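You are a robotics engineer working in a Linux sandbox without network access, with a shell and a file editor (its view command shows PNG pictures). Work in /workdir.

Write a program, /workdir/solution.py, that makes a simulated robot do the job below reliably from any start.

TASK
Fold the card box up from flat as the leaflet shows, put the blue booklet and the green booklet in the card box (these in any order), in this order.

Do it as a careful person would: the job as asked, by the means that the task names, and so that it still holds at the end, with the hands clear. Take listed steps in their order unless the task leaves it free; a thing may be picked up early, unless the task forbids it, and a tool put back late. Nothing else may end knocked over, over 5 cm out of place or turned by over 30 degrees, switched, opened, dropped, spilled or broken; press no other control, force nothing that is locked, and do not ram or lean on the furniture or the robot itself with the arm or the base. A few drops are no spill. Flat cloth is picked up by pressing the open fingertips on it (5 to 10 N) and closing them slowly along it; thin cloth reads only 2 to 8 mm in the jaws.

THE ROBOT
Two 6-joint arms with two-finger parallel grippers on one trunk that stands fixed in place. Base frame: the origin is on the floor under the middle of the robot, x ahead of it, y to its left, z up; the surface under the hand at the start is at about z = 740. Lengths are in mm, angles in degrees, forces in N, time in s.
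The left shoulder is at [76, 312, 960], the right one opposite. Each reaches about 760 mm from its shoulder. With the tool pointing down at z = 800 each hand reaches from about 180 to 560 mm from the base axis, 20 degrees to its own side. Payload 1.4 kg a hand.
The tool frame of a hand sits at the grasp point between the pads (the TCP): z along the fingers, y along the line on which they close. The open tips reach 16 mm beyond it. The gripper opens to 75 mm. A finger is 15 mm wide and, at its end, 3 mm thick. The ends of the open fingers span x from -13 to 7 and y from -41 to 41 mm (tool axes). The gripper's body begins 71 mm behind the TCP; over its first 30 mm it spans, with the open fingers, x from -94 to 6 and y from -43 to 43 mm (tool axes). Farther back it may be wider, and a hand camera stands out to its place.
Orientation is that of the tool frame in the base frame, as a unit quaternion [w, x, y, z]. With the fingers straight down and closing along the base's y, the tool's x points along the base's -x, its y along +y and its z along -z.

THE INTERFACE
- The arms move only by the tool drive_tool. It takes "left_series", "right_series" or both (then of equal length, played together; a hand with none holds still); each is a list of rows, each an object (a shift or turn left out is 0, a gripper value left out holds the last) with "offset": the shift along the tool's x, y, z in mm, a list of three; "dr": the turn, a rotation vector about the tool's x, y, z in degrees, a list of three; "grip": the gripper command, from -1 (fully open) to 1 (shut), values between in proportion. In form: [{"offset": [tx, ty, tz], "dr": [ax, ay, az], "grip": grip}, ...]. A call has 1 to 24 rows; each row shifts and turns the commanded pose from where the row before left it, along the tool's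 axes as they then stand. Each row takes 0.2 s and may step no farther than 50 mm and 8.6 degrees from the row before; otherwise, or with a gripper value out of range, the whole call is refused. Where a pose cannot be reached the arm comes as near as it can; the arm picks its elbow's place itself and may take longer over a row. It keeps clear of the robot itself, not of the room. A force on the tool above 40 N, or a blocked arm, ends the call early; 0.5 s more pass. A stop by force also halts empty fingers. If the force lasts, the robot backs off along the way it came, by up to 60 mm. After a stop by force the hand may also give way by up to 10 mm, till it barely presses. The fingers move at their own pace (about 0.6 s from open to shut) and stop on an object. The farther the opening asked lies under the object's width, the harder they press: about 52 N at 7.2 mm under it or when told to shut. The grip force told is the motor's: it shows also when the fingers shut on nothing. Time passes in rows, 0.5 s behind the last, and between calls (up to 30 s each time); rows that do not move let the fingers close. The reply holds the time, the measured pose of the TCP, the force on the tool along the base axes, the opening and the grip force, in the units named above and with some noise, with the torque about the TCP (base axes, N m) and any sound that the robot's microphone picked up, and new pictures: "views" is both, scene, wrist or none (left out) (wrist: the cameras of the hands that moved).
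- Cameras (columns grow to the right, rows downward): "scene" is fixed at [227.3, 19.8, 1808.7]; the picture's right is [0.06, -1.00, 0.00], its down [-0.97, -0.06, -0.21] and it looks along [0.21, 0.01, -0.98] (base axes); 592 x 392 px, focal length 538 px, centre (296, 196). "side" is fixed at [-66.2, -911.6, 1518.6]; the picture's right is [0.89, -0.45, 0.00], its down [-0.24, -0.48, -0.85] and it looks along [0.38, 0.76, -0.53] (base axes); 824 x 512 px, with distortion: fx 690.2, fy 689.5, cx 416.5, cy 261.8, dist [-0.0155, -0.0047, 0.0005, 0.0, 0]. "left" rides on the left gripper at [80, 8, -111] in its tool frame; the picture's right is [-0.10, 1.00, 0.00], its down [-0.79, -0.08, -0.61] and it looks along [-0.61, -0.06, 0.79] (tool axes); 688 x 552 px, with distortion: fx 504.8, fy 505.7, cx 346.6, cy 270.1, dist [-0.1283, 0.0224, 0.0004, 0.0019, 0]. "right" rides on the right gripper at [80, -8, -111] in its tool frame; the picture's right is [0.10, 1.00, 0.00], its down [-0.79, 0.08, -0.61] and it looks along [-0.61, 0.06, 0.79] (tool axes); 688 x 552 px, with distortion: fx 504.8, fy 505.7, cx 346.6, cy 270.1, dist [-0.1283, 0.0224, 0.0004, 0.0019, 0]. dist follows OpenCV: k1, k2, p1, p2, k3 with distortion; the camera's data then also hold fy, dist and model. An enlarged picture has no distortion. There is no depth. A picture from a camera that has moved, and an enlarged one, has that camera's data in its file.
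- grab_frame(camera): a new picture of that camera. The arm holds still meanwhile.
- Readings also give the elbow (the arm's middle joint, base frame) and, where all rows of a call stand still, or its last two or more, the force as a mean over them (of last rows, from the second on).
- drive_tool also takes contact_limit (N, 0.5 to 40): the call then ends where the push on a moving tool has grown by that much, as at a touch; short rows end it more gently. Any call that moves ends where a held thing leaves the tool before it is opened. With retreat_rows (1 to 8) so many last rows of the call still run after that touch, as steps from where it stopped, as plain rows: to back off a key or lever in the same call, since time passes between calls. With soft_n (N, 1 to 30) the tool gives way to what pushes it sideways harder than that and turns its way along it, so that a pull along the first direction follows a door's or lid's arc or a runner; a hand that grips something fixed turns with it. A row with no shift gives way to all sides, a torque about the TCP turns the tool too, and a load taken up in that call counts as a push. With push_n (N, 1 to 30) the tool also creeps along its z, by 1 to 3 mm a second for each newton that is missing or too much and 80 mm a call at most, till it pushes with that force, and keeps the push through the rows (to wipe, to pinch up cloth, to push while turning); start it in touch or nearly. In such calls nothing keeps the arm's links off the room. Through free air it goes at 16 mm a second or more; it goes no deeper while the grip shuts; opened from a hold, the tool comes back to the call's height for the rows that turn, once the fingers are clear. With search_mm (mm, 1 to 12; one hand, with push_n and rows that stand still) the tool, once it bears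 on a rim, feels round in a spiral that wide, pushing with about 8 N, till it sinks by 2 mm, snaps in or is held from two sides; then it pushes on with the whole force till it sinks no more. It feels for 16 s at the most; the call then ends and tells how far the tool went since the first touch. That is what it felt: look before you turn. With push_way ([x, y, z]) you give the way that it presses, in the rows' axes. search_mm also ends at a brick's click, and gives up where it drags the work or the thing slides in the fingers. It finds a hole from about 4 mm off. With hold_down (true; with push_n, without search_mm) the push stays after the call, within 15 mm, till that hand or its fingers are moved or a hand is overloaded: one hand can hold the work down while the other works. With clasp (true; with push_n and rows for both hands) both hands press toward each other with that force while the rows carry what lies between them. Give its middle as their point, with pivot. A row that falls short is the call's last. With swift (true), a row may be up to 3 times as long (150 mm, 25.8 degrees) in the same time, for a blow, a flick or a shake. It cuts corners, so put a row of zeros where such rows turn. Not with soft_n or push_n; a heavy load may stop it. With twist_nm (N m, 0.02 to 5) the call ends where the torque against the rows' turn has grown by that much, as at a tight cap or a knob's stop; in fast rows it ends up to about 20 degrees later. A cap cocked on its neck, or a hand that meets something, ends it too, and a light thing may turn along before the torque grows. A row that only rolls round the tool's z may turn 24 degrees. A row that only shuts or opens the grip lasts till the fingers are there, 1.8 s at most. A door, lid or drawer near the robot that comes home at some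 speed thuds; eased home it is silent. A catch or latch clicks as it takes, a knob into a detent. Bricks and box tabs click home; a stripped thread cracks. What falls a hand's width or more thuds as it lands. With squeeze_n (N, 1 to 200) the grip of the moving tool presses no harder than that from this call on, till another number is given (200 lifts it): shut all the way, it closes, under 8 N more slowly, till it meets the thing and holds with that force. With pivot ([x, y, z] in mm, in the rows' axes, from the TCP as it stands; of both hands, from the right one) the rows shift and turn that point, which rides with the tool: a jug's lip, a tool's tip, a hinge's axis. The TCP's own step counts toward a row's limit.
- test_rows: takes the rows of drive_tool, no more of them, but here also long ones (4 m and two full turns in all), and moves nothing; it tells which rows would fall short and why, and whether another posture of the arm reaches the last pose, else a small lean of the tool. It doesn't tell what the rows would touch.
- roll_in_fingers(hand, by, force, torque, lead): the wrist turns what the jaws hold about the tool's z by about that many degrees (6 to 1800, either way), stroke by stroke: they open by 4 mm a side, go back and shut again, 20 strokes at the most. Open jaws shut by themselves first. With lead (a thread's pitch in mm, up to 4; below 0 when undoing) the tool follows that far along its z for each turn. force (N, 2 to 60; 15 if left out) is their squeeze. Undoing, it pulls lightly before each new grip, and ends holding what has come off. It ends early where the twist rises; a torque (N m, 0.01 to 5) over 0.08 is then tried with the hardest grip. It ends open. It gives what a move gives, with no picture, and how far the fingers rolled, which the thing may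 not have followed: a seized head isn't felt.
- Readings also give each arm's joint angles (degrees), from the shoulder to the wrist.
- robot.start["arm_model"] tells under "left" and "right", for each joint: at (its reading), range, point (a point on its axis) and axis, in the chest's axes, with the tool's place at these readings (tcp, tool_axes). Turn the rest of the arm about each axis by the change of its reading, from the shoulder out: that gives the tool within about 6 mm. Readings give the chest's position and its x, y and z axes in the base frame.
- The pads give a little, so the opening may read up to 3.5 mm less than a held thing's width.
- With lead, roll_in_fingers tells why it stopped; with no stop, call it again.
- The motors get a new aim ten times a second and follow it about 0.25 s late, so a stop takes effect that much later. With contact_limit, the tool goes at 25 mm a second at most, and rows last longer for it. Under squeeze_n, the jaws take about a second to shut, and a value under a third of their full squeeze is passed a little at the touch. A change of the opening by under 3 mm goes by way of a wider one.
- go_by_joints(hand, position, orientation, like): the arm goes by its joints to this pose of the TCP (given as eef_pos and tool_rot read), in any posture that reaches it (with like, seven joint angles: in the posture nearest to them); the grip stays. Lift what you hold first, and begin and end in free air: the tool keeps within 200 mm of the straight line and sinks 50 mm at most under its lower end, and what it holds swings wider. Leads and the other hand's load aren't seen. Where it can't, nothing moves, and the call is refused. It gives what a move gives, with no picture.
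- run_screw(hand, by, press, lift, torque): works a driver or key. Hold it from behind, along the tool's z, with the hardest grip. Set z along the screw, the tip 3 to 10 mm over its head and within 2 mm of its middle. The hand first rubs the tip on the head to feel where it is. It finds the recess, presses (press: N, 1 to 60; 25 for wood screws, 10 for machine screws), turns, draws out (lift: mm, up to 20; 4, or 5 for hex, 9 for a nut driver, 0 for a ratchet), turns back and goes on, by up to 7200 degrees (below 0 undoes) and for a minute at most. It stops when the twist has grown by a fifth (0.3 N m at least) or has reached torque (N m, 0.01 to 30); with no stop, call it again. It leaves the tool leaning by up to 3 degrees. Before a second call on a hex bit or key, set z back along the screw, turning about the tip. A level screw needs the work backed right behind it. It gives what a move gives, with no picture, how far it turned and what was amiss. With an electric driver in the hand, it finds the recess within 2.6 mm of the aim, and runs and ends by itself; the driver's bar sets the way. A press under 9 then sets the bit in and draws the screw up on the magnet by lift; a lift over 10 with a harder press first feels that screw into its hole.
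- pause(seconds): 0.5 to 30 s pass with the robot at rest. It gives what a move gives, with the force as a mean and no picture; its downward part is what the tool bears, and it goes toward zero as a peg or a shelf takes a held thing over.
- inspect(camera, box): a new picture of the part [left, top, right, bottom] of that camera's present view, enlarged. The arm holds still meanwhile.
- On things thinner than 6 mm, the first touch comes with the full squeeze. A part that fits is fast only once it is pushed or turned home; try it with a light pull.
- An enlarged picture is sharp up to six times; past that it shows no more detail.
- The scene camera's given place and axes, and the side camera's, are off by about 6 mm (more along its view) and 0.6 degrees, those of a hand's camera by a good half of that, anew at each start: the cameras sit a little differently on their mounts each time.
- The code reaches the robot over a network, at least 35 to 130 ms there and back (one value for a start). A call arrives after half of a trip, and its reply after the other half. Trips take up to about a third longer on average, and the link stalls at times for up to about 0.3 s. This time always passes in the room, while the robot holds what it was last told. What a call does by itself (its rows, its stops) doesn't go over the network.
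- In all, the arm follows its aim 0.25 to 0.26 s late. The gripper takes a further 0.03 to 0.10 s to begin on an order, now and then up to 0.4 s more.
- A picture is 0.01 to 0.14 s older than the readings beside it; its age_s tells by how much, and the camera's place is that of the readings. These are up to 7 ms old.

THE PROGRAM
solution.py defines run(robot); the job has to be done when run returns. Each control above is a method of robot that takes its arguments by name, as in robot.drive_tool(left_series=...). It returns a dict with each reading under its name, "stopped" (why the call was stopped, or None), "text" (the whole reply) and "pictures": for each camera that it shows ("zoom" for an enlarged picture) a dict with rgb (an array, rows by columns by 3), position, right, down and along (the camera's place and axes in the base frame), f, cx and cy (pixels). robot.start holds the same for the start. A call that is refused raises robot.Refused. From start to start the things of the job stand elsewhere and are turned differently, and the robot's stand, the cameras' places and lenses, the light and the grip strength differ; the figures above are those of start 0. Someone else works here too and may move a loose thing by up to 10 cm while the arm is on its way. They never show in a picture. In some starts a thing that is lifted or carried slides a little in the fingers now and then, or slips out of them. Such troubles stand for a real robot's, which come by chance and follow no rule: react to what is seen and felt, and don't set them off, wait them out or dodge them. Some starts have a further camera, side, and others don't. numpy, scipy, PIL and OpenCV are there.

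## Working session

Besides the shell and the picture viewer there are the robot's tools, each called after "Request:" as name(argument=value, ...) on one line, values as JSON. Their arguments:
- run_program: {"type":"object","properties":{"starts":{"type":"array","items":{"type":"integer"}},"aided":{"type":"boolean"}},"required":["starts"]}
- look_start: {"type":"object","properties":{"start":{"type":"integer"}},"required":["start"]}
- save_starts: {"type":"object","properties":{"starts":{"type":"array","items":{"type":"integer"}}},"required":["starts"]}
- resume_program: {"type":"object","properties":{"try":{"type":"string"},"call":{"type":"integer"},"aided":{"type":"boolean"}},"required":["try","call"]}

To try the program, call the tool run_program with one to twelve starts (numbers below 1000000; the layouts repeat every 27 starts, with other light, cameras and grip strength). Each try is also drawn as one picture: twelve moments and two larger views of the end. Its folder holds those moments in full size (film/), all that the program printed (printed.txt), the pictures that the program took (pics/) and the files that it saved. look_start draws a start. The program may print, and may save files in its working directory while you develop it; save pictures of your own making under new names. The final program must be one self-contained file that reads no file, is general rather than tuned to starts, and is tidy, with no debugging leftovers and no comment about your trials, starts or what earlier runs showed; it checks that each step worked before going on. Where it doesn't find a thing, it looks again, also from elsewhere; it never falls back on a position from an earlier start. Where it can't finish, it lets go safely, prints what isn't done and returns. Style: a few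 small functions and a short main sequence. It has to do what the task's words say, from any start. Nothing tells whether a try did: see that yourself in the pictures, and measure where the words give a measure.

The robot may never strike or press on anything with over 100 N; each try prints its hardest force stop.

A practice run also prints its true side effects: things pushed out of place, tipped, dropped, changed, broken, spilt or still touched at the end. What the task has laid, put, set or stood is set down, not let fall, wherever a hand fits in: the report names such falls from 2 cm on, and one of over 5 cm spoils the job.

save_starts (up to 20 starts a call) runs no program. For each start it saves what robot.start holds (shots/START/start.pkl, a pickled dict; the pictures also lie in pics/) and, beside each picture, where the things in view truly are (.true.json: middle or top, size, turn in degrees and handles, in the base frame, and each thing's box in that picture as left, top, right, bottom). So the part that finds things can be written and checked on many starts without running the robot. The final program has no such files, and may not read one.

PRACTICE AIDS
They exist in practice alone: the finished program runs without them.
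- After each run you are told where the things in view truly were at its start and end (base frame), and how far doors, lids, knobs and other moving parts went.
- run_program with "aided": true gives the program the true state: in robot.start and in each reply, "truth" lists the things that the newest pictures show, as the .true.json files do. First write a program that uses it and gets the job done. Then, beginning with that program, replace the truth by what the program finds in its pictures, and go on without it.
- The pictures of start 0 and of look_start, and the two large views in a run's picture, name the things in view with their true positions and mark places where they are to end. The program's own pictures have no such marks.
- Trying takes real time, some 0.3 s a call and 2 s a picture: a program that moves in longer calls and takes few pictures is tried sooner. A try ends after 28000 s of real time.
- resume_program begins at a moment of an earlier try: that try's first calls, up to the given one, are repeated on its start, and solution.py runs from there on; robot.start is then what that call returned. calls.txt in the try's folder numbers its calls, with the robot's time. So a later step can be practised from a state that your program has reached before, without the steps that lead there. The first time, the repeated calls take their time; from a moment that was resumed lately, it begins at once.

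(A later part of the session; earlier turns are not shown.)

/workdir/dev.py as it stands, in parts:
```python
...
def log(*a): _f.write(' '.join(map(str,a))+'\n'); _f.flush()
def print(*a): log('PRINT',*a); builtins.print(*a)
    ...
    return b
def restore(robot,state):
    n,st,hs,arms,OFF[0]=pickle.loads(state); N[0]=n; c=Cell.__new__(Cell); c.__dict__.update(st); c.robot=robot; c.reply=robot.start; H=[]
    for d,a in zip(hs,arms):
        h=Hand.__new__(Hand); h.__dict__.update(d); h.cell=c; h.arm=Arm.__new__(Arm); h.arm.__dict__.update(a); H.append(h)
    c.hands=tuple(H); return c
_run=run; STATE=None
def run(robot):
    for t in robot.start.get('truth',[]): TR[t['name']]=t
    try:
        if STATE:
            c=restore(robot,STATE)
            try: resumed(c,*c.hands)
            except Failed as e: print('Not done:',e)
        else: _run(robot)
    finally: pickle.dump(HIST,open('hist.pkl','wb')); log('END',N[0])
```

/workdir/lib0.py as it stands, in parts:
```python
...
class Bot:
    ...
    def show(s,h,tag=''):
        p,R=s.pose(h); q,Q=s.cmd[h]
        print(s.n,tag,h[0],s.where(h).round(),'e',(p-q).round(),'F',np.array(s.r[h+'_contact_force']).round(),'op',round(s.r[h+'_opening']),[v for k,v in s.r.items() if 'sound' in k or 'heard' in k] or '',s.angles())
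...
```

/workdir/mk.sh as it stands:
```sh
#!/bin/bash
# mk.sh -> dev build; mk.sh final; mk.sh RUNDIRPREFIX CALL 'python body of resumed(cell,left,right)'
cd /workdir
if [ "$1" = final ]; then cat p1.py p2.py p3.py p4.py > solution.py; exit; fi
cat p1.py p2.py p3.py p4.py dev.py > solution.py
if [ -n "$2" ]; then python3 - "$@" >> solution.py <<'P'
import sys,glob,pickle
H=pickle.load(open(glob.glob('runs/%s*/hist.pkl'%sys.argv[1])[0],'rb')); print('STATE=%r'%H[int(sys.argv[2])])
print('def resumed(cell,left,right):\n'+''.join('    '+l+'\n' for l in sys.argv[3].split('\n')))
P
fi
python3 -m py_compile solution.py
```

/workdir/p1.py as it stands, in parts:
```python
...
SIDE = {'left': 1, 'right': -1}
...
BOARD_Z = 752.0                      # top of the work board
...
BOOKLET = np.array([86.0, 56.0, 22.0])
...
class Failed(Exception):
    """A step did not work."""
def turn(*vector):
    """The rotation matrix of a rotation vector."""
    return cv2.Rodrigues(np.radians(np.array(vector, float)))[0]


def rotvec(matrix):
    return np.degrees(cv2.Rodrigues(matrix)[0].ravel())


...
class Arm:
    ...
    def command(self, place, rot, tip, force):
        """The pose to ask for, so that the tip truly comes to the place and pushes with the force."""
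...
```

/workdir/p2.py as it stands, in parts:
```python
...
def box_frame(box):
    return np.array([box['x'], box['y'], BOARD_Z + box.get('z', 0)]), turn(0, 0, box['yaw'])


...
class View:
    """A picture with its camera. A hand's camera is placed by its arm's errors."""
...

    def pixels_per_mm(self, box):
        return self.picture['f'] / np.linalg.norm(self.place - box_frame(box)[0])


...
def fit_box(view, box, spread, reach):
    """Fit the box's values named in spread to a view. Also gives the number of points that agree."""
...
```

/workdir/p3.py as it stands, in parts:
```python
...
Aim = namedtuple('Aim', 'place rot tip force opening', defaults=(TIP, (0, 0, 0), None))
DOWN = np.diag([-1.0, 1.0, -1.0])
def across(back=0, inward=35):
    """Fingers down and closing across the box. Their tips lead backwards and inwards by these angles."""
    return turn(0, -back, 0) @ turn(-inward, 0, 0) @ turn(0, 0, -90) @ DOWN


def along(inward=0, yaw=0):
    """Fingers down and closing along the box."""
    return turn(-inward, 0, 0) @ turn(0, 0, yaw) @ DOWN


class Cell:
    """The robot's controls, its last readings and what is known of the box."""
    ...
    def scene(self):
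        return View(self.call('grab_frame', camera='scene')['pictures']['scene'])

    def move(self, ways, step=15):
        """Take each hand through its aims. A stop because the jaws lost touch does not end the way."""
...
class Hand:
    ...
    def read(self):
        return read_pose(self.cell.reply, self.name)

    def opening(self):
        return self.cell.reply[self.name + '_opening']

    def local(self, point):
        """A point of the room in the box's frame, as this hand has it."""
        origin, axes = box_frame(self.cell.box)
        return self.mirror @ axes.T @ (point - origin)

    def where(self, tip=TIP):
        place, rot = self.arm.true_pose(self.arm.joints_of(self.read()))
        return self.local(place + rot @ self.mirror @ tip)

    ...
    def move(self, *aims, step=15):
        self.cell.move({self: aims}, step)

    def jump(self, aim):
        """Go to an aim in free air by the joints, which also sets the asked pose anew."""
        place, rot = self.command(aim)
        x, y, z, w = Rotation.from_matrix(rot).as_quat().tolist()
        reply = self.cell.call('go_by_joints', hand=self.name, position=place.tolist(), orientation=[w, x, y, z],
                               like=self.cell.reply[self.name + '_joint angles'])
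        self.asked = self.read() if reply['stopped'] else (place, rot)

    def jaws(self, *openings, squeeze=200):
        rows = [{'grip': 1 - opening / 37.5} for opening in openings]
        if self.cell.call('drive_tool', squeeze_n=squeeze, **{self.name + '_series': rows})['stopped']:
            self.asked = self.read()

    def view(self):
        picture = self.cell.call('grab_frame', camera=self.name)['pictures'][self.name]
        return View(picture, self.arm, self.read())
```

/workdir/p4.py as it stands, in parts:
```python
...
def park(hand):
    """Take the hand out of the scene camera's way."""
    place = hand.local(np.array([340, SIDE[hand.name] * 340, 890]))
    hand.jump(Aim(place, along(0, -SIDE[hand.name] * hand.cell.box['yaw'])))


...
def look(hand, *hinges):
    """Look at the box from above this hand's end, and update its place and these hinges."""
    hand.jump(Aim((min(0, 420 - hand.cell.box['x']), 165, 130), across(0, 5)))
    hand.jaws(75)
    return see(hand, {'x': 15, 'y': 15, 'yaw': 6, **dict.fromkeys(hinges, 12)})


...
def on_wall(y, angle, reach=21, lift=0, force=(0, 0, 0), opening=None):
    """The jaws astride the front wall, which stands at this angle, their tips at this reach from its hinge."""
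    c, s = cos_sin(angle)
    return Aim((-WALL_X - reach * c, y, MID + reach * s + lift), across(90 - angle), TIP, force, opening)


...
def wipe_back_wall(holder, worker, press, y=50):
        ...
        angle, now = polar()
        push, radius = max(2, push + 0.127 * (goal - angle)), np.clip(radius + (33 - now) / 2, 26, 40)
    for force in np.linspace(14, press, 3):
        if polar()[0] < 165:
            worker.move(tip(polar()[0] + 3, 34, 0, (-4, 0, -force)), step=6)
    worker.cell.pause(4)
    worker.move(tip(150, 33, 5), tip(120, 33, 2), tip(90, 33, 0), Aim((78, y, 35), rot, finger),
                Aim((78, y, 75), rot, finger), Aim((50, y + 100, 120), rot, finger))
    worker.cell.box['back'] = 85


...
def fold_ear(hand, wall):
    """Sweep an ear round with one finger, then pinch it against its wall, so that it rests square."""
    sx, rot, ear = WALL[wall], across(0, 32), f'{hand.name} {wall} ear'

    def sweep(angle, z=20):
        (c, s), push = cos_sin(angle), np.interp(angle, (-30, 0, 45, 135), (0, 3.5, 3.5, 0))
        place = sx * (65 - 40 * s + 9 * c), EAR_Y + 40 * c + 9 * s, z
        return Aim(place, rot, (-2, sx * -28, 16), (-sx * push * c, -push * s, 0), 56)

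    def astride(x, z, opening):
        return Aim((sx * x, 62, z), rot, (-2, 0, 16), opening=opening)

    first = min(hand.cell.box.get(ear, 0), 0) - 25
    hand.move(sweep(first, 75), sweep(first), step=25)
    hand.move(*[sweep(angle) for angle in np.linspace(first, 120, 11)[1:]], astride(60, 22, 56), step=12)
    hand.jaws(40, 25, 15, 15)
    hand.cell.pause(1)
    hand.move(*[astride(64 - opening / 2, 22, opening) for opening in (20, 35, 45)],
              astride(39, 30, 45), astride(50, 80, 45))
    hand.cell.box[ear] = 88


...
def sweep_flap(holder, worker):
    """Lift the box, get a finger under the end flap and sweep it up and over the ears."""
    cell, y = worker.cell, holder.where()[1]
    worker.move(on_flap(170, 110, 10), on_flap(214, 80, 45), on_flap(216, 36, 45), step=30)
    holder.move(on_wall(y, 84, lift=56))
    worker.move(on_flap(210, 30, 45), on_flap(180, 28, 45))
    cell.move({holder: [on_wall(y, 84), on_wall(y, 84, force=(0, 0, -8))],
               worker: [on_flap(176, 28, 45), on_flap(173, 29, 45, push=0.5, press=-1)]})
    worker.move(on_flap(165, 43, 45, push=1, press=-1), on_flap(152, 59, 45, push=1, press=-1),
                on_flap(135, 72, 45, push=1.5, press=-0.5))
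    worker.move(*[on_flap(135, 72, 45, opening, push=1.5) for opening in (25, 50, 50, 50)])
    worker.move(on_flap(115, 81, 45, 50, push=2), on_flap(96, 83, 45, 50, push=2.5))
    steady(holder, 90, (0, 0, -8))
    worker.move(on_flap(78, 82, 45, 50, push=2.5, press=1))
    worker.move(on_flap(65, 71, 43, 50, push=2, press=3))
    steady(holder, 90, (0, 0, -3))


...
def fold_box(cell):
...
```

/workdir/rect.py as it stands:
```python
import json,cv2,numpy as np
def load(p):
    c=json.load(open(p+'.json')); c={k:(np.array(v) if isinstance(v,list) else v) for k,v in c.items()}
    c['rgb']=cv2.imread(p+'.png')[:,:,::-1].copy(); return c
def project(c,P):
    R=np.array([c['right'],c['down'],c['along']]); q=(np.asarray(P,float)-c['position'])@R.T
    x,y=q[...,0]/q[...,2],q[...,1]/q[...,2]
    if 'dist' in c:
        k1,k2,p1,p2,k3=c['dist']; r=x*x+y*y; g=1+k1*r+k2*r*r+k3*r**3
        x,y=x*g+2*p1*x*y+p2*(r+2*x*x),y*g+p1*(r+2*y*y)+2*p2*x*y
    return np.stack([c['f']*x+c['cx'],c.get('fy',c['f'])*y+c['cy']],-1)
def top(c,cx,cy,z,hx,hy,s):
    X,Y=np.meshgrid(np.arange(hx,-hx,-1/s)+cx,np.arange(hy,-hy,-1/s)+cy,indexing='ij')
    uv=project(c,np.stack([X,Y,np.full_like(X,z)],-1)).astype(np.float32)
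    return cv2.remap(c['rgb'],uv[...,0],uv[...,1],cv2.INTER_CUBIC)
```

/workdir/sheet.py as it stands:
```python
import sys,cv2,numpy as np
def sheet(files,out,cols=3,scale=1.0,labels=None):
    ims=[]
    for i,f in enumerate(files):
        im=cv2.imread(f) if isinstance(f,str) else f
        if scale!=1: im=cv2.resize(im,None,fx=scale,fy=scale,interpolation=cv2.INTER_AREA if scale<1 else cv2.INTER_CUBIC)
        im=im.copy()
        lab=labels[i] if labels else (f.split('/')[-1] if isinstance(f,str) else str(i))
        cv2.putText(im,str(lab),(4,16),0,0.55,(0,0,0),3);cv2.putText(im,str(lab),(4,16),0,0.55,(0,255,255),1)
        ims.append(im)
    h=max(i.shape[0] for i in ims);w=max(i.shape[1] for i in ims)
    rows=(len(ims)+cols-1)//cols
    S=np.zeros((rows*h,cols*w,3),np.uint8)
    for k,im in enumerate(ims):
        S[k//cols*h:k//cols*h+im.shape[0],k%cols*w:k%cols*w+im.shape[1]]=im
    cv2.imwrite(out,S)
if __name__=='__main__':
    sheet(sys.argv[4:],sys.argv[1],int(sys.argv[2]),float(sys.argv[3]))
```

```bash
cd /workdir; cat runs/060*/log.txt | cut -c1-140
```

```text
1 park:3 l [-78 342 137] e [2 2 -1] op74.9  
2 park:3 r [-78 341 138] e [2 1 0] op74.9  
3 FIT n 476  [407.8 24.2 -0.4] 
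3 FIT n 476  [408 24.2 -0.4] 
TRUE [416 18 753]
4 calibrate:7 r [-9 150 110] e [-1 0 0] op74.9  box[0 0 0]
6 calibrate:7 r [-32 100 62] e [1 0 2] op74.9  box[0 0 0]
8 calibrate:7 r [-7 110 108] e [1 0 -2] op74.9  box[0 0 0]
10 calibrate:7 r [-27 61 89] e [1 1 -1] op74.9  box[0 0 0]
12 calibrate:7 r [-10 109 72] e [-2 -1 2] op74.9  box[0 0 0]
14 calibrate:11 r [-8 38 21] e [0 -2 3] op0.0  box[0 0 0]
15 calibrate:12 r [-15 44 4] e [-7 4 1] op0.0  box[0 0 0]
ARM [85, 112, 133, 128, 161] [-0.9 -1.2 1.9 -1.8 1.3 -2.3 -14.7 18.5 0.1 -3 0.6 3.8 0.1 0 -0.1] touch 1.5>0.8
16 calibrate:14 r [-9 200 126] e [-1 0 -4] op0.0  box[0 0 0]
17 park:3 r [-63 365 137] e [3 0 -1] op0.0  box[0 0 0]
18 calibrate:7 l [-6 149 109] e [2 -1 -1] op74.9  box[0 0 0]
20 calibrate:7 l [-32 100 60] e [1 0 0] op74.9  box[0 0 0]
22 calibrate:7 l [-8 110 109] e [0 0 -1] op74.9  box[0 0 0]
24 calibrate:7 l [-26 61 89] e [2 1 -1] op74.9  box[0 0 0]
26 calibrate:7 l [-9 108 70] e [-1 -2 0] op74.9  box[0 0 0]
28 calibrate:11 l [-7 38 21] e [1 -2 3] op0.0  box[0 0 0]
29 calibrate:12 l [-15 46 2] e [-7 6 -1] op0.0  box[0 0 0]
ARM [81, 115, 134, 134, 167] [0.5 -0.8 1.8 -0.1 0.3 -0.4 2.6 6.8 0 1 0.8 1.6 -0.5 0.6 0] touch -0.4>-0.2
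30 calibrate:14 l [-8 199 128] e [0 -1 -2] op0.0  box[0 0 0]
31 park:3 l [-70 315 137] e [0 0 -1] op0.0  box[0 0 0]
32 look:2 l [1 164 131] e [1 -1 1] op0.0  box[0 0 0]
33 look:3 l op75.1  box[0 0 0]
34 FIT n 186  [408.7 25.8 -0.3] box[-0.8 -1.6 -0.1]
35 raise_fro:4 r [-108 199 129] e [2 -1 -1] op0.0  box[-0.8 -1.6 -0.1]
36 raise_fro:5 l [94 4 20] e [0 -1 4] op0.0  box[-0.8 -1.6 -0.1]
37 raise_fro:6 l [87 6 0] e [-7 1 -3] op0.0  box[-0.8 -1.6 -0.1]
38 flick_fro:3 r [-122 33 14] e [1 1 2] op74.9  box[-0.8 -1.6 -0.1]
39 flick_fro:4 r [-125 37 1] e [-5 5 1] op74.9  box[-1.8 -1.6 -0.1]
40 flick_fro:6 r [-107 36 1] e [3 4 1] op74.9  box[-1.8 -1.6 -0.1]
41 flick_fro:7 r [-75 37 99] e [2 5 -2] op74.9 fw4 bw33 box[9.2 -1.7 0.9] t34
42 flick_fro:8 r [-128 32 99] e [0 0 -1] op74.8 bw5 box[-0.8 -1.6 0.9] t6
43 FIT n 154 tilt 5.9/5.8 [407.4 25.8 -0.1] box[-0.4 -1.5 0.7] t6
44 raise_fro:19 r [-130 32 29] e [2 0 1] op74.8  box[-0.4 -1.5 0.7] t6
45 raise_fro:20 r [-104 29 7] e [2 -3 3] op75.0  box[-0.4 -1.5 0.7] t6
46 raise_fro:21 r [-87 30 61] e [1 -2 2] op75.0 bw23 box[5.6 -1.6 0.7] t24
47 raise_fro:23 r [-64 29 78] e [-9 -3 -2] op75.0 fw3 bw33 box[10.6 -1.6 0.7] t34
48 raise_fro:31 r [-37 33 107] e [-7 1 -7] op2.4 fw12 bw43 box[17.6 -1.7 0.7] t44
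49 raise_fro:34 r [16 32 139] e [6 0 2] op1.9 fw4 bw69 box[40.6 -1.8 0.7] t70
51 raise_fro:36 r [-33 32 113] e [4 0 4] op1.9 bw48 box[20.6 -1.7 0.7] t49
52 raise_fro:37 l [51 130 118] e [1 0 -2] op0.0  box[20.6 -1.7 0.7] t49
53 raise_fro:39 r [-73 31 25] e [8 -1 1] op2.1 fw94 bw37 box[-14.4 -0.4 0.7]
55 look:2 l [0 165 128] e [0 0 -2] op0.0  box[8 -0.4 0.7]
56 look:3 l op74.8  box[8 -0.4 0.7]
57 FIT n 132 front 96.4/95.1 back 37.7/37.3 [392.7 26.6 0.5] box[0.2 -1.2 0.1]
58 steady:2 r [-71 35 21] e [-1 4 1] op2.1 fw65 box[-0.8 -1.2 1.1]
59 wipe_back:19 l [113 50 19] e [1 0 4] op40.2  box[-0.8 -1.2 1.1]
60 wipe_back:21 l [67 53 36] e [1 3 1] op40.3 fw68 bw75 box[-0.8 -1.2 1.1] t3
61 wipe_back:27 l [63 53 35] e [3 3 1] op40.3 bw79 box[-0.8 -1.2 1.1] t3
62 wipe_back:27 l [61 53 34] e [4 3 1] op40.5 bw81 box[-0.8 -1.2 1.1] t3
63 wipe_back:27 l [60 53 34] e [4 3 1] op40.4 bw84 box[-0.8 -1.2 1.1] t2
64 wipe_back:27 l [54 53 32] e [1 3 -1] op40.4 fw66 bw95 box[-0.8 -1.2 1.1]
65 wipe_back:27 l [46 53 27] e [-2 3 -5] op40.5 bw115 box[-0.8 -1.2 1.1]
66 wipe_back:27 l [43 53 25] e [4 3 -3] op40.2 bw123 box[-0.8 -1.2 1.1]
67 wipe_back:27 l [38 54 22] e [5 4 -3] op40.2 bw134 box[-0.8 -1.2 1.1]
68 wipe_back:27 l [38 53 21] e [9 3 1] op40.1  box[-0.8 -1.2 1.1]
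69 wipe_back:27 l [37 53 20] e [9 3 0] op40.2 rbe-2 lbe-2 bw136 box[-0.8 -1.2 1.1]
70 wipe_back:27 l [36 54 20] e [11 4 1] op40.2  box[-0.8 -1.2 1.1]
71 wipe_back:32 l [35 54 18] e [2 4 -2] op40.2 rbe-6 lbe-6 bw139 box[-0.8 -0.2 1.1]
72 wipe_back:32 l [32 55 15] e [0 5 -3] op39.9 rbe-12 lbe-12 bw142 box[-0.8 -0.2 1.1]
73 wipe_back:32 l [30 56 12] e [0 6 -2] op39.7 rbe-20 lbe-20 bw146 box[-0.8 -0.2 1.1]
76 wipe_back:34 l [52 151 118] e [2 1 -2] op39.7 rbe-37 lbe-17 bw88 box[-0.8 -0.2 1.1]
77 look:2 l [0 164 130] e [0 -1 0] op39.7  box[-0.8 -0.2 1.1]
78 look:3 l op74.8  box[-0.8 -0.2 1.1]
79 FIT n 176 front 66.0/64.7 back 89.4/88.9 left back ear 7.4/-17.1 right back ear -16.9/-37.0 [391.6 26.7 1.1] box[0.4 -0.4 0.5]
80 steady:2 r [-61 32 24] e [1 -2 1] op2.1 fw88 box[0.4 -0.4 0.5]
81 look:2 l [0 166 128] e [0 1 -2] op74.8  box[0.4 -0.4 0.5]
82 look:3 l op74.8  box[0.4 -0.4 0.5]
83 FIT n 181 back 89.3/88.9 left back ear 10.1/-17.1 [392.1 26.4 1.2] box[-0.1 -0.1 0.3]
84 fold_ear:13 l [85 124 20] e [-5 2 0] op55.9  box[-0.1 -0.1 0.3]
85 fold_ear:14 l [59 67 22] e [-1 5 0] op55.9 lbe132 box[-0.1 -0.1 0.3]
86 fold_ear:15 l op15.0 lbe158 bw84 box[-0.1 -0.1 0.3]
88 fold_ear:17 l [49 64 76] e [-1 2 -4] op45.1 lbe87 bw88 box[-0.1 -0.1 0.3]
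89 fold_ear:13 l [-86 124 23] e [4 1 3] op56.2  box[-0.1 -0.1 0.3]
90 fold_ear:14 l [-59 65 22] e [1 3 0] op56.2 lfe132 box[0.9 -0.1 0.3]
91 fold_ear:15 l op15.2 lfe157 box[0.9 -0.1 0.3]
93 fold_ear:17 l [-50 65 78] e [0 3 -2] op45.4 lfe87 box[0.9 -0.1 0.3]
94 look:2 l [-2 165 130] e [-2 0 0] op45.4  box[0.9 -0.1 0.3]
95 look:3 l op75.1  box[0.9 -0.1 0.3]
96 FIT n 162 back 89.4/88.7 [393.2 28 1.4] box[-0.2 -1.6 0.2]
97 close_end:8 l [-25 170 120] e [0 0 0] op75.1  box[-0.2 -1.6 0.2]
98 sweep_fla:3 l [-25 216 36] e [0 0 0] op0.0  box[-0.2 -1.6 0.2]
99 sweep_fla:4 r [-63 34 75] e [1 1 -3] op1.9 fw60 box[-4.2 -5.6 0.2] t24
100 sweep_fla:5 l [-26 182 25] e [-1 2 -3] op0.0 low1 box[-4.3 -6.6 0.2] t23
101 sweep_fla:6 r [-63 35 24] e [1 2 1] op2.0 fw83 low14 lwt8 liw7 box[1.8 -5.6 0.2]
101 sweep_fla:6 l [-23 176 29] e [2 3 0] op0.0  box[1.8 -5.6 0.2]
102 sweep_fla:8 l [-23 134 70] e [2 -1 -2] op0.0 low50 box[1.8 -5.6 0.2]
103 sweep_fla:10 l [-23 132 74] e [2 -3 2] op49.9 low55 lwt5 liw5 box[1.8 -5.6 0.2]
104 sweep_fla:11 l [-24 93 84] e [1 -3 1] op49.9 low82 box[1.8 -5.6 0.2]
105 steady:2 r [-60 36 24] e [1 1 2] op2.0 lfe89 fw89 rbe-15 box[1.8 -5.6 0.2]
106 sweep_fla:13 l [-24 77 83] e [1 -1 1] op49.8 low90 lwt9 liw7 lbe90 box[1.8 -5.6 0.2]
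107 sweep_fla:14 l [-24 64 75] e [1 -1 4] op49.9 lwt28 liw13 box[1.8 -5.6 0.2]
108 steady:2 r [-60 35 25] e [2 -1 2] op2.0  box[1.8 -5.6 0.2]
109 roll_flap:7 l [-24 89 38] e [1 -7 5] op42.1 lwt40 box[1.8 -5.6 0.2]
110 roll_flap:7 l [-23 88 37] e [2 -8 4] op34.4 lwt47 liw11 box[1.8 -5.6 0.2]
111 roll_flap:7 l [-22 89 34] e [3 -7 1] op28.2 lwt63 box[1.8 -5.6 0.2]
112 roll_flap:7 l [-23 92 27] e [2 -4 -3] op24.5 low86 lwt97 box[1.8 -5.6 0.2]
114 roll_flap:9 l [-25 89 28] e [0 -7 2] op38.0 low90 lwt99 liw13 box[1.8 -5.6 0.2]
115 roll_flap:11 l [-23 77 26] e [2 -6 0] op26.4 liw56 box[1.8 -5.6 0.2]
116 roll_flap:12 l [-23 77 27] e [2 -10 1] op25.9  box[1.8 -5.6 0.2]
117 roll_flap:13 l op8.5 lwt69 liw110 box[1.8 -5.6 0.2]
118 roll_flap:16 l [-24 83 26] e [1 -7 -1] op9.6 lwt73 liw106 box[2.7 -6.6 0.2]
   NOTE 119 heard: click, click
119 roll_flap:16 l [-22 82 26] e [3 -8 0] op12.7 lwt80 liw100 box[3.7 -6.7 0.2]
120 roll_flap:17 l op21.3 liw98 box[3.7 -6.7 0.2]
121 roll_flap:18 l [-25 89 97] e [0 1 -3] op21.8  box[2.7 -6.6 0.2]
122 let_go:2 r [-61 35 25] e [2 -1 3] op2.1 fw87 box[3.7 -6.7 0.2]
123 let_go:3 r op29.7 fw84 box[3.7 -6.7 0.2]
124 let_go:4 r [-51 156 120] e [-1 1 0] op29.7  box[3.7 -6.7 0.2]
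125 look:2 l [1 164 129] e [1 -1 -1] op21.8  box[3.7 -6.7 0.2]
126 look:3 l op75.2  box[3.7 -6.7 0.2]
127 FIT n 170 front 85.0/84.0 back 89.6/88.6 [396.9 24.6 0.9] box[0.1 -3.3 0.7]
128 take_wall:2 l [-62 31 24] e [1 -1 2] op39.7  box[0.1 -3.3 0.7]
129 take_wall:3 l op1.9  box[1.1 -4.3 0.7]
130 steady:2 l [-61 32 23] e [1 1 1] op1.9 fw87 box[1.1 -4.3 0.7]
131 look:2 r [0 165 130] e [0 0 0] op29.7  box[1.1 -4.3 0.7]
132 look:3 r op74.8  box[1.1 -4.3 0.7]
133 FIT n 147 back 89.5/88.6 right back ear -16.1/-15.7 [397.5 20.7 1.1] box[0.4 -0.4 0.5]
134 fold_ear:13 r [99 113 23] e [1 -1 3] op56.1  box[0.4 -0.4 0.5]
135 fold_ear:14 r [59 67 22] e [-1 5 0] op56.1 rbe131 box[0.4 -0.4 0.5]
136 fold_ear:15 r op15.2 rbe159 box[0.4 -0.4 0.5]
138 fold_ear:17 r [48 63 75] e [-2 1 -5] op44.6 rbe88 box[0.4 -0.4 0.5]
139 fold_ear:13 r [-85 122 22] e [5 -1 2] op55.6  box[0.4 -0.4 0.5]
140 fold_ear:14 r [-59 66 22] e [1 4 0] op55.6 rfe133 box[1.4 0.6 0.5]
141 fold_ear:15 r op15.1 rfe159 box[1.4 0.6 0.5]
143 fold_ear:17 r [-50 65 77] e [0 3 -3] op45.0 rfe88 box[1.4 0.6 0.5]
144 look:2 r [-2 165 130] e [-2 0 0] op45.0  box[1.4 0.6 0.5]
145 look:3 r op75.1  box[1.4 0.6 0.5]
146 FIT n 135 back 90.1/89.0 [399 19.4 1.2] box[-0.1 1.9 0.4]
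147 close_end:8 r [-24 170 121] e [1 0 1] op75.1  box[-0.1 1.9 0.4]
148 sweep_fla:3 r [-25 217 39] e [0 1 3] op0.0  box[-0.1 1.9 0.4]
149 sweep_fla:4 l [-67 39 75] e [-3 2 -3] op2.0 fw83 box[-4.1 6 0.4]
150 sweep_fla:5 r [-26 181 27] e [-1 1 -1] op0.0  box[-4.1 6 0.4]
151 sweep_fla:6 l [-64 38 23] e [0 1 1] op2.0 row15 rwt8 riw7 box[-0.1 1.9 0.4]
151 sweep_fla:6 r [-24 174 29] e [1 1 0] op0.0  box[-0.1 1.9 0.4]
152 sweep_fla:8 r [-25 134 72] e [0 -1 0] op0.0 row52 box[-0.1 1.9 0.4]
153 sweep_fla:10 r [-25 134 73] e [0 -1 1] op49.8 row56 rwt5 riw4 box[-0.1 1.9 0.4]
154 sweep_fla:11 r [-27 93 83] e [-2 -3 0] op49.8 row84 box[-0.1 1.9 0.4]
155 steady:2 l [-62 38 23] e [0 0 0] op2.0 fw89 box[-0.1 1.9 0.4]
156 sweep_fla:13 r [-26 79 81] e [-1 1 -1] op49.8 rfe90 row90 rwt11 riw9 box[-0.1 1.9 0.4]
157 sweep_fla:14 r [-26 66 72] e [-1 1 1] op50.3 rwt34 riw12 box[-0.1 1.9 0.4]
158 steady:2 l [-61 38 24] e [1 0 1] op2.0 rwt36 box[0.9 2.9 0.4]
159 roll_flap:7 r [-26 91 36] e [-1 -5 3] op41.6 rwt49 box[0.9 2.9 0.4]
160 roll_flap:7 r [-26 89 37] e [-1 -7 4] op34.2 rwt53 riw11 box[0.9 2.9 0.4]
161 roll_flap:7 r [-25 90 35] e [0 -6 2] op28.0 rwt65 box[0.9 2.9 0.4]
162 roll_flap:7 r [-25 91 27] e [0 -5 -3] op24.6 rwt99 box[0.9 2.9 0.4]
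164 roll_flap:9 r [-26 92 26] e [-1 -4 0] op37.9 riw24 box[0.9 3.9 0.4]
165 roll_flap:11 r [-24 79 26] e [1 -4 0] op26.0 riw58 box[0.9 3.9 0.4]
166 roll_flap:12 r [-23 80 26] e [2 -7 0] op26.0  box[0.9 3.9 0.4]
167 roll_flap:13 r op8.7 rwt74 riw105 box[0.9 3.9 0.4]
168 roll_flap:16 r [-24 85 26] e [1 -5 -1] op9.7 rwt77 riw102 box[0.9 3.9 0.4]
   NOTE 169 heard: click, click
169 roll_flap:16 r [-21 83 26] e [4 -7 0] op12.4 rwt80 riw99 box[2.9 5.9 1.4]
170 roll_flap:17 r op21.6 riw98 box[2.9 5.9 1.4]
171 roll_flap:18 r [-27 89 97] e [-2 1 -3] op21.8  box[2.9 5.9 1.4]
172 let_go:2 l [-60 40 24] e [3 0 2] op2.2  box[2.9 5.9 1.4] t2
173 let_go:3 l op29.7  box[1.9 5.9 1.4]
174 let_go:4 l [-50 160 118] e [0 0 -2] op29.7  box[1.9 5.9 1.4]
END 174
```

```bash
cd /workdir; cat > t4.py <<'E'
import json,numpy as np,cv2
from rect import *
T=[]
for i in range(27):
    th={t['name']:t for t in json.load(open(f'shots/{i}/pics/000_scene.true.json'))['things']}; c=np.array(th['card box']['centre']); o=[]
    cam=load(f'shots/{i}/pics/000_scene')
    for n in ('blue booklet','green booklet'):
        t=th.get(n)
        o.append('%s'%([int(v) for v in np.array(t['centre'])-[c[0],c[1],752]]+[int(t['yaw']),int(t['tilt'])] if t else None))
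        T.append(top(cam,*t['centre'][:2],774,65,65,0.8)[:104,:104] if t else np.zeros((104,104,3),np.uint8))
    print(i,c[:2].astype(int),*o,end=' | ' if i%2==0 else '\n')
im=np.vstack([np.hstack(T[i:i+9]) for i in range(0,54,9)]); cv2.imwrite('view/a.png',im[:,:,::-1])
E
python3 t4.py
```

```text
0 [465  30] [-26, 328, 11, 36, 0] [-3, -323, 11, -82, 0] | 1 [516  90] [75, 278, 11, -37, 0] [26, -301, 11, 53, 0]
2 [416  18] [56, 302, 11, -59, 0] [-19, -347, 10, 54, 13] | 3 [458  95] [-36, 271, 11, -167, 0] [-25, -340, 11, -86, 0]
4 [457   6] [-5, 335, 11, 35, 0] [-88, -277, 11, -13, 0] | 5 [512  23] [78, 280, 11, -4, 0] [-45, -264, 11, -26, 0]
6 [406 104] [-24, 359, 8, 69, 12] [28, -318, 11, 42, 0] | 7 [312  24] [52, 337, 11, -62, 0] [-26, -337, 11, 176, 0]
8 [416  20] [22, 264, 11, -76, 0] [-96, -254, 11, 131, 0] | 9 [421  20] [-2, 336, 11, 74, 0] [-54, -331, 11, 91, 0]
10 [462  23] [42, 318, 11, -124, 0] [-60, -283, 11, 87, 0] | 11 [419   9] [65, 264, 11, 151, 0] [17, -255, 11, -66, 0]
12 [416  41] [23, 323, 11, -132, 0] [-106, -284, 11, 154, 0] | 13 [421  71] [10, 369, 7, -136, 9] [-78, -321, 11, -110, 0]
14 [417  10] [66, 344, 10, 148, 13] [4, -297, 11, -85, 0] | 15 [467  28] [28, 288, 11, 145, 0] [-94, -286, 11, 65, 0]
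16 [412  23] [-34, 367, 7, -132, 9] [49, -360, 8, 13, 10] | 17 [367  65] [75, 304, 11, 94, 0] [64, -330, 11, -131, 0]
18 [421 -13] [39, 270, 11, -30, 0] [-101, -267, 11, 20, 0] | 19 [512  23] [-74, 308, 11, -152, 0] [49, -357, 7, -96, 15]
20 [412 -15] [-40, 327, 11, 129, 0] [56, -305, 11, 126, 0] | 21 [412  60] [75, 326, 11, 174, 0] [-104, -289, 11, 145, 0]
22 [412  23] [58, 316, 11, -42, 0] [46, -289, 11, 7, 0] | 23 [418  30] [9, 376, 6, 125, 8] [76, -301, 11, -39, 0]
24 [466 -28] [32, 291, 11, -12, 0] [-29, -310, 11, 73, 0] | 25 [370 -12] [-41, 256, 11, 21, 0] [-53, -302, 11, -141, 0]
26 [473  29] [-84, 339, 11, -86, 0] [-74, -311, 11, 118, 0] | 
```

View /workdir/view/a.png

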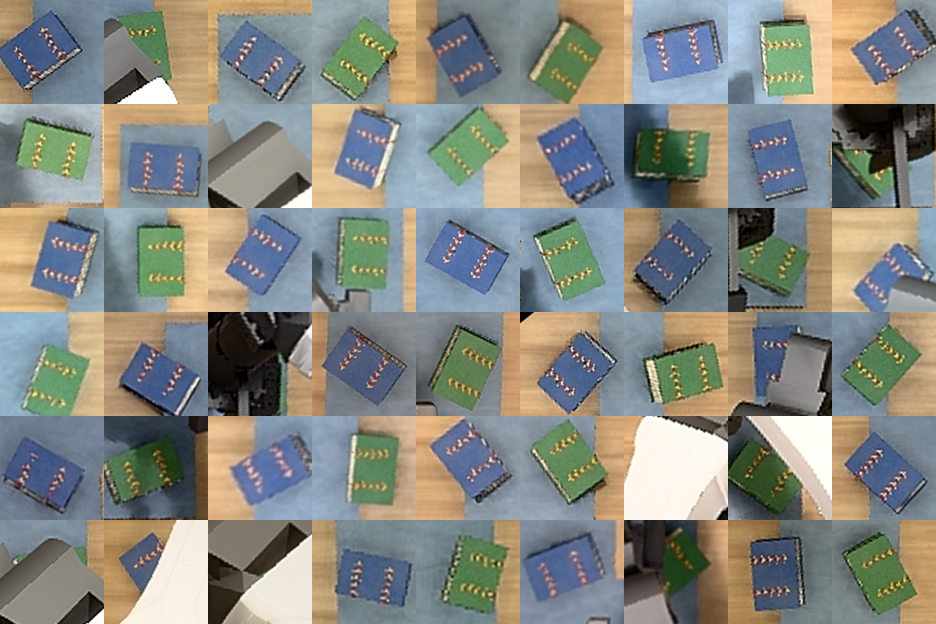

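```bash
cd /workdir; ls runs/060*/pics/*.png | tr '\n' ' ' | sed 's/runs.060_start2.pics.//g'; cd runs/060*/pics; f=$(ls *.png | grep -v ^000 | grep -E "left|right" | sed -n '1p;12p;13p;14p;16p;19p'); python3 /workdir/sheet.py /workdir/view/a.png 3 0.55 $f
```

```text
000_left.png 000_right.png 000_scene.png 000_side.png 003_scene.png 005_right.png 007_right.png 010_right.png 012_right.png 015_right.png 023_left.png 025_left.png 028_left.png 030_left.png 033_left.png 042_left.png 054_right.png 073_left.png 099_left.png 103_left.png 119_left.png 154_left.png 161_right.png 176_right.png 
```

View /workdir/view/a.png

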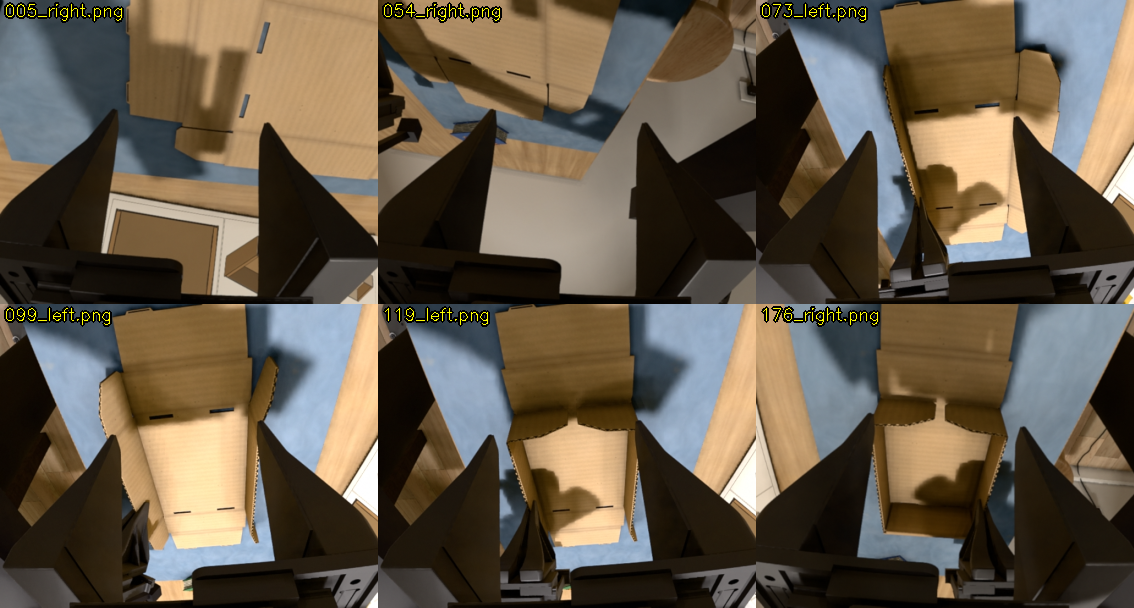

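```bash
cd /workdir; python3 sheet.py view/a.png 6 0.36 $(for i in $(seq 0 26); do echo shots/$i/pics/000_scene.png; done); python3 - <<'E'
import pickle,numpy as np
P=np.array([[pickle.load(open(f'/workdir/shots/{i}/start.pkl','rb'))[h+'_eef_pos'] for h in ('left','right')] for i in range(40)]); print(P.min(0),P.max(0))
E
```

```text
[[ 233.1   83.6  963.2]
 [ 250.7 -476.8  961.8]] [[ 348.7  496.7 1027.7]
 [ 370.2  -18.3 1025.7]]
```

View /workdir/view/a.png

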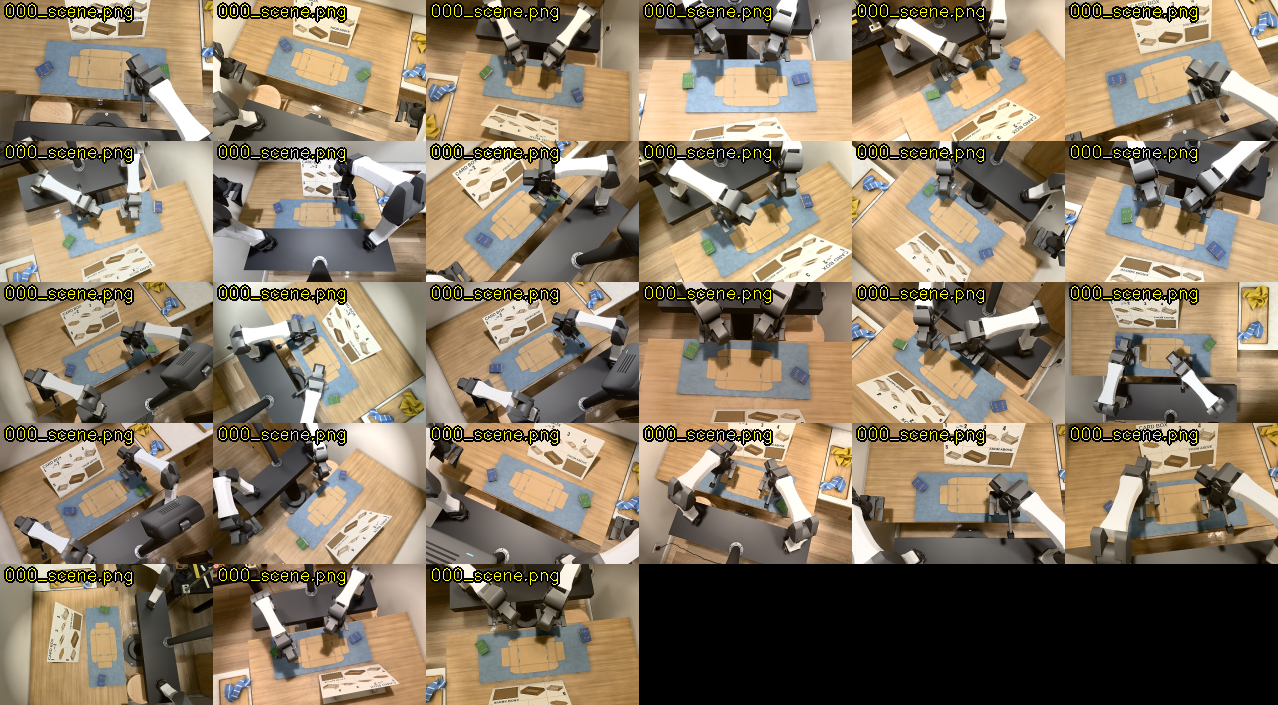

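```bash
cd /workdir; python3 - <<'E'
s=open('p2.py').read()
s=s.replace('''    def pixels_per_mm(self, box):''','''    def on_level(self, pixels, z):
        """The points at this height that these pixels show."""
        p = self.picture
        lens = np.array([[p['f'], 0, p['cx']], [0, p.get('fy', p['f']), p['cy']], [0, 0, 1]])
        flat = cv2.undistortPoints(pixels.astype(float), lens, np.array(p.get('dist', np.zeros(5)), float))[:, 0]
        rays = np.c_[flat, np.ones(len(flat))] @ self.axes.T
        return self.place + rays * (z - self.place[2]) / np.minimum(rays[:, 2:], -1e-3)

    def pixels_per_mm(self, box):''')
s+='''

def find_cover(view, colour, near, within):
    """The middle of a booklet's cover and the direction of its short side, or None."""
    red, green, blue = np.moveaxis(view.rgb, -1, 0) / view.light
    vivid = blue - 1.6 * green + 0.6 * red if colour == 'blue' else green - np.maximum(red, blue)
    gap = np.ones((int(4 * view.picture['f'] / np.linalg.norm(view.place - near)) * 2 + 1,) * 2, np.uint8)
    best, least = None, 30
    for level in np.arange(0.01, 0.13, 0.01):
        mask = cv2.morphologyEx(np.uint8((vivid > level) & (view.light > 60)), cv2.MORPH_OPEN, np.ones((3, 3)))
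        mask = cv2.morphologyEx(mask, cv2.MORPH_CLOSE, gap)
        for contour in cv2.findContours(mask, cv2.RETR_EXTERNAL, cv2.CHAIN_APPROX_SIMPLE)[0]:
            if cv2.contourArea(contour) < 300:
                continue
            points = view.on_level(contour, BOARD_Z + BOOKLET[2])[:, :2].astype(np.float32)
            middle, size, yaw = cv2.minAreaRect(points)
            misfit = abs(np.sort(size) - BOOKLET[1::-1]).sum() + 100 * (1 - cv2.contourArea(points) / np.prod(size))
            if misfit < least and np.linalg.norm(middle - near[:2]) < within:
                best, least = (np.array([*middle, BOARD_Z + BOOKLET[2]]), yaw + 90 * (size[0] > size[1])), misfit
    return best
'''
open('p2.py','w').write(s)
E
cat > t5.py <<'E'
for f in '1234': exec(open('/workdir/p%s.py'%f).read())
import pickle,json
np.set_printoptions(linewidth=200,formatter={'float':lambda x:'%.0f'%x})
for i in range(40):
    class R: start=pickle.load(open(f'shots/{i}/start.pkl','rb'))
    th={t['name']:t for t in json.load(open(f'shots/{i}/pics/000_scene.true.json'))['things']}; c=np.array(th['card box']['centre'])
    v=View(R.start['pictures']['scene']); b={'x':420,'y':0,'yaw':0}
    for reach in (200,20): b,n=fit_box(v,b,{'x':100,'y':100,'yaw':5,'z':8},reach)
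    o=[]; cell=Cell(R); cell.box={'x':0,'y':0,'yaw':0}
    for col,h in zip(('blue','green'),cell.hands):
        t=th.get(col+' booklet'); f=find_cover(v,col,np.array([b['x'],b['y'],752]),500)
        o.append('-' if f is None else '%s'%np.r_[f[0][:2]-[b['x'],b['y']]-(np.array(t['centre'])-c)[:2],(f[1]-t['yaw']+90)%180-90])
        if t and i<27:
            a=t['yaw']%180-90; R0=turn(0,0,a)@DOWN
            p,Q=h.arm.command(np.array([*t['centre'][:2],760]),R0,np.array([0,0,16]),np.zeros(3)); e=rotvec(R0.T@Q)
            if abs(e).max()>1: o.append('LEAN%s'%e)
    print(i,*o,end=' | ' if i%4<3 else '\n')
E
python3 t5.py
```

```text
0 [2 2 1] - | 1 [-4 -1 1] LEAN[5 -5 -1] [-3 2 -2] | 2 [5 -0 -3] [-8 -0 2] | 3 [2 2 -1] [-6 -2 -1]
4 [1 -7 1] [3 1 -0] | 5 [1 -2 1] - | 6 [2 1 1] [3 1 0] | 7 [-5 -5 1] [-2 5 -3]
8 [-3 -0 0] - | 9 [5 -3 -1] [1 4 -1] | 10 [0 -1 0] [0 3 1] | 11 [2 -1 -1] [-0 -0 -0]
12 [-6 -1 4] [-6 6 -2] | 13 [0 -0 2] [2 1 0] | 14 [-1 2 -1] - | 15 [2 -1 -1] [-1 -0 -1]
16 [-2 2 0] - | 17 - [-2 -0 -1] | 18 [-5 -1 -1] [0 2 -0] | 19 [-0 -2 0] [2 -1 2] LEAN[-0 -3 0]
20 [-2 -3 -0] [-4 1 -5] | 21 - - | 22 [-2 0 -2] - | 23 - -
24 [-2 -0 1] [3 3 4] | 25 [-0 2 -1] - | 26 [1 3 -1] - | 27 - -
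28 [1 -1 0] [0 2 -0] | 29 [-1 0 1] [1 -1 5] | 30 - [1 1 0] | 31 [0 -3 2] -
32 [1 -5 -1] [3 5 -1] | 33 [1 -2 2] [3 3 1] | 34 [-1 -1 0] - | 35 [-2 -0 -0] -
36 [2 -1 0] [4 4 1] | 37 [1 -2 1] [-1 -0 -1] | 38 [-0 0 -0] [0 -0 -0] | 39 [-3 2 2] -
```

```bash
cd /workdir; python3 - <<'E'
s=open('p4.py').read()
s=s.replace("[340, SIDE[hand.name] * 340, 890]","[265, SIDE[hand.name] * 480, 940]")
s=s.replace("""    holder.move(on_wall(y, 84, lift=56))""","""    holder.move(on_wall(y, 72, lift=56))""")
s=s.replace("first = min(hand.cell.box.get(ear, 0), 0) - 25","first = -45 if wall == 'back' else -20")
s=s.replace("worker.cell.box['back'] = 85","worker.cell.box.update({'back': 85, 'left back ear': -15, 'right back ear': -15})")
s=s.replace('''def run(robot):
    cell = Cell(robot)
    try:
        fold_box(cell)
''','''# ------------------------------------------------------------------------------------ the booklets

def find_booklet(hand, colour):
    """Find a booklet with the scene camera, or else with this hand's camera from several places."""
    cell = hand.cell
    near = box_frame(cell.box)[0]
    park(hand)
    cover = find_cover(cell.scene(), colour, near, 520)
    for x, y in ((0, 380), (0, 300), (0, 460), (0, 200), (0, 100), (110, 380), (110, 280), (-90, 380), (-90, 280)):
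        if cover is None:
            hand.jump(Aim((x, y, 170), across(0, 0)))
            cover = find_cover(hand.view(), colour, near, 520)
    if cover is None:
        raise Failed(f'the {colour} booklet is not to be seen')
    return cover


def at_booklet(hand, cover, z, back=0):
    """The jaws astride a booklet's short side, their tips at this height."""
    yaw = (SIDE[hand.name] * (cover[1] - hand.cell.box['yaw'])) % 180 - 90
    place = hand.local(cover[0]) * (1, 1, 0) + turn(0, 0, yaw) @ (-back, 0, z)
    return Aim(place, along(0, yaw), (0, 0, 16))


def check_booklet(hand):
    if not 48 < hand.opening() < 62:
        raise Failed('the booklet is not in the jaws')


def pick_booklet(hand, colour):
    cover = find_booklet(hand, colour)
    hand.jaws(75)
    hand.jump(at_booklet(hand, cover, 100, 15))
    cover = find_cover(hand.view(), colour, cover[0], 130)
    if cover is None:
        raise Failed(f'the {colour} booklet is not where it was')
    hand.move(at_booklet(hand, cover, 70), at_booklet(hand, cover, 35), step=25)
    hand.move(at_booklet(hand, cover, -6), step=7)
    floor = hand.where((0, 0, 16))[2]
    if floor > 10:
        raise Failed('a finger has landed on the booklet')
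    hand.move(at_booklet(hand, cover, floor + 4))
    hand.jaws(*[0] * 6, squeeze=35)
    check_booklet(hand)
    hand.move(at_booklet(hand, cover, 76), step=20)


def lay_booklet(hand, other):
    at = lambda z, back=0: Aim((-back, 36, z), along(), (0, 0, 16))
    check_booklet(hand)
    hand.move(at(76), step=25)
    look(other)
    check_booklet(hand)
    hand.move(at(76), at(20))
    hand.move(at(5), step=6)
    hand.jaws(64, 64)
    hand.move(at(70), at(100, 15), step=20)


def put_in(hand, other, colour):
    pick_booklet(hand, colour)
    lay_booklet(hand, other)
    cover = find_cover(hand.view(), colour, box_frame(hand.cell.box)[0], 80)
    park(other)
    if cover is None:
        raise Failed(f'the {colour} booklet does not lie in the box')


def run(robot):
    cell = Cell(robot)
    left, right = cell.hands
    try:
        fold_box(cell)
        park(right)
        put_in(left, right, 'blue')
        park(left)
        put_in(right, left, 'green')
        park(right)
''')
open('p4.py','w').write(s)
s=open('dev.py').read()
s=s.replace("def restore(","""_fc=find_cover
def find_cover(view,colour,near,within):
    f=_fc(view,colour,near,within); t=TR.get(colour+' booklet')
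    if f and t and OFF[0]:
        c0,y0,m0,my0=OFF[0]; p=turn(0,0,my0-y0)@(np.array(t['centre'])-c0)+m0; log(N[0],'COVER',colour,f[0],'err',(p-f[0])[:2],round((t['yaw']-f[1]+90)%180-90),'z',t['centre'][2],'tilt',t['tilt'])
    else: log(N[0],'COVER',colour,f)
    return f
def restore(""")
open('dev.py','w').write(s)
E
./mk.sh
cat > lg.sh <<'E'
#!/bin/bash
# lg.sh RUN [n] : short summary of each start of a run
for d in /workdir/runs/$1*; do echo "== $(basename $d) $(grep TRUE $d/log.txt) $(grep END $d/log.txt)"; grep -E "NOTE|STOP|PRINT" $d/log.txt | cut -c1-170; grep -A12 Traceback $d/printed.txt | tail -4; [ -n "$2" ] && tail -n $2 $d/log.txt | cut -c1-140; done
E
chmod +x lg.sh
```

```text
(no output)
```

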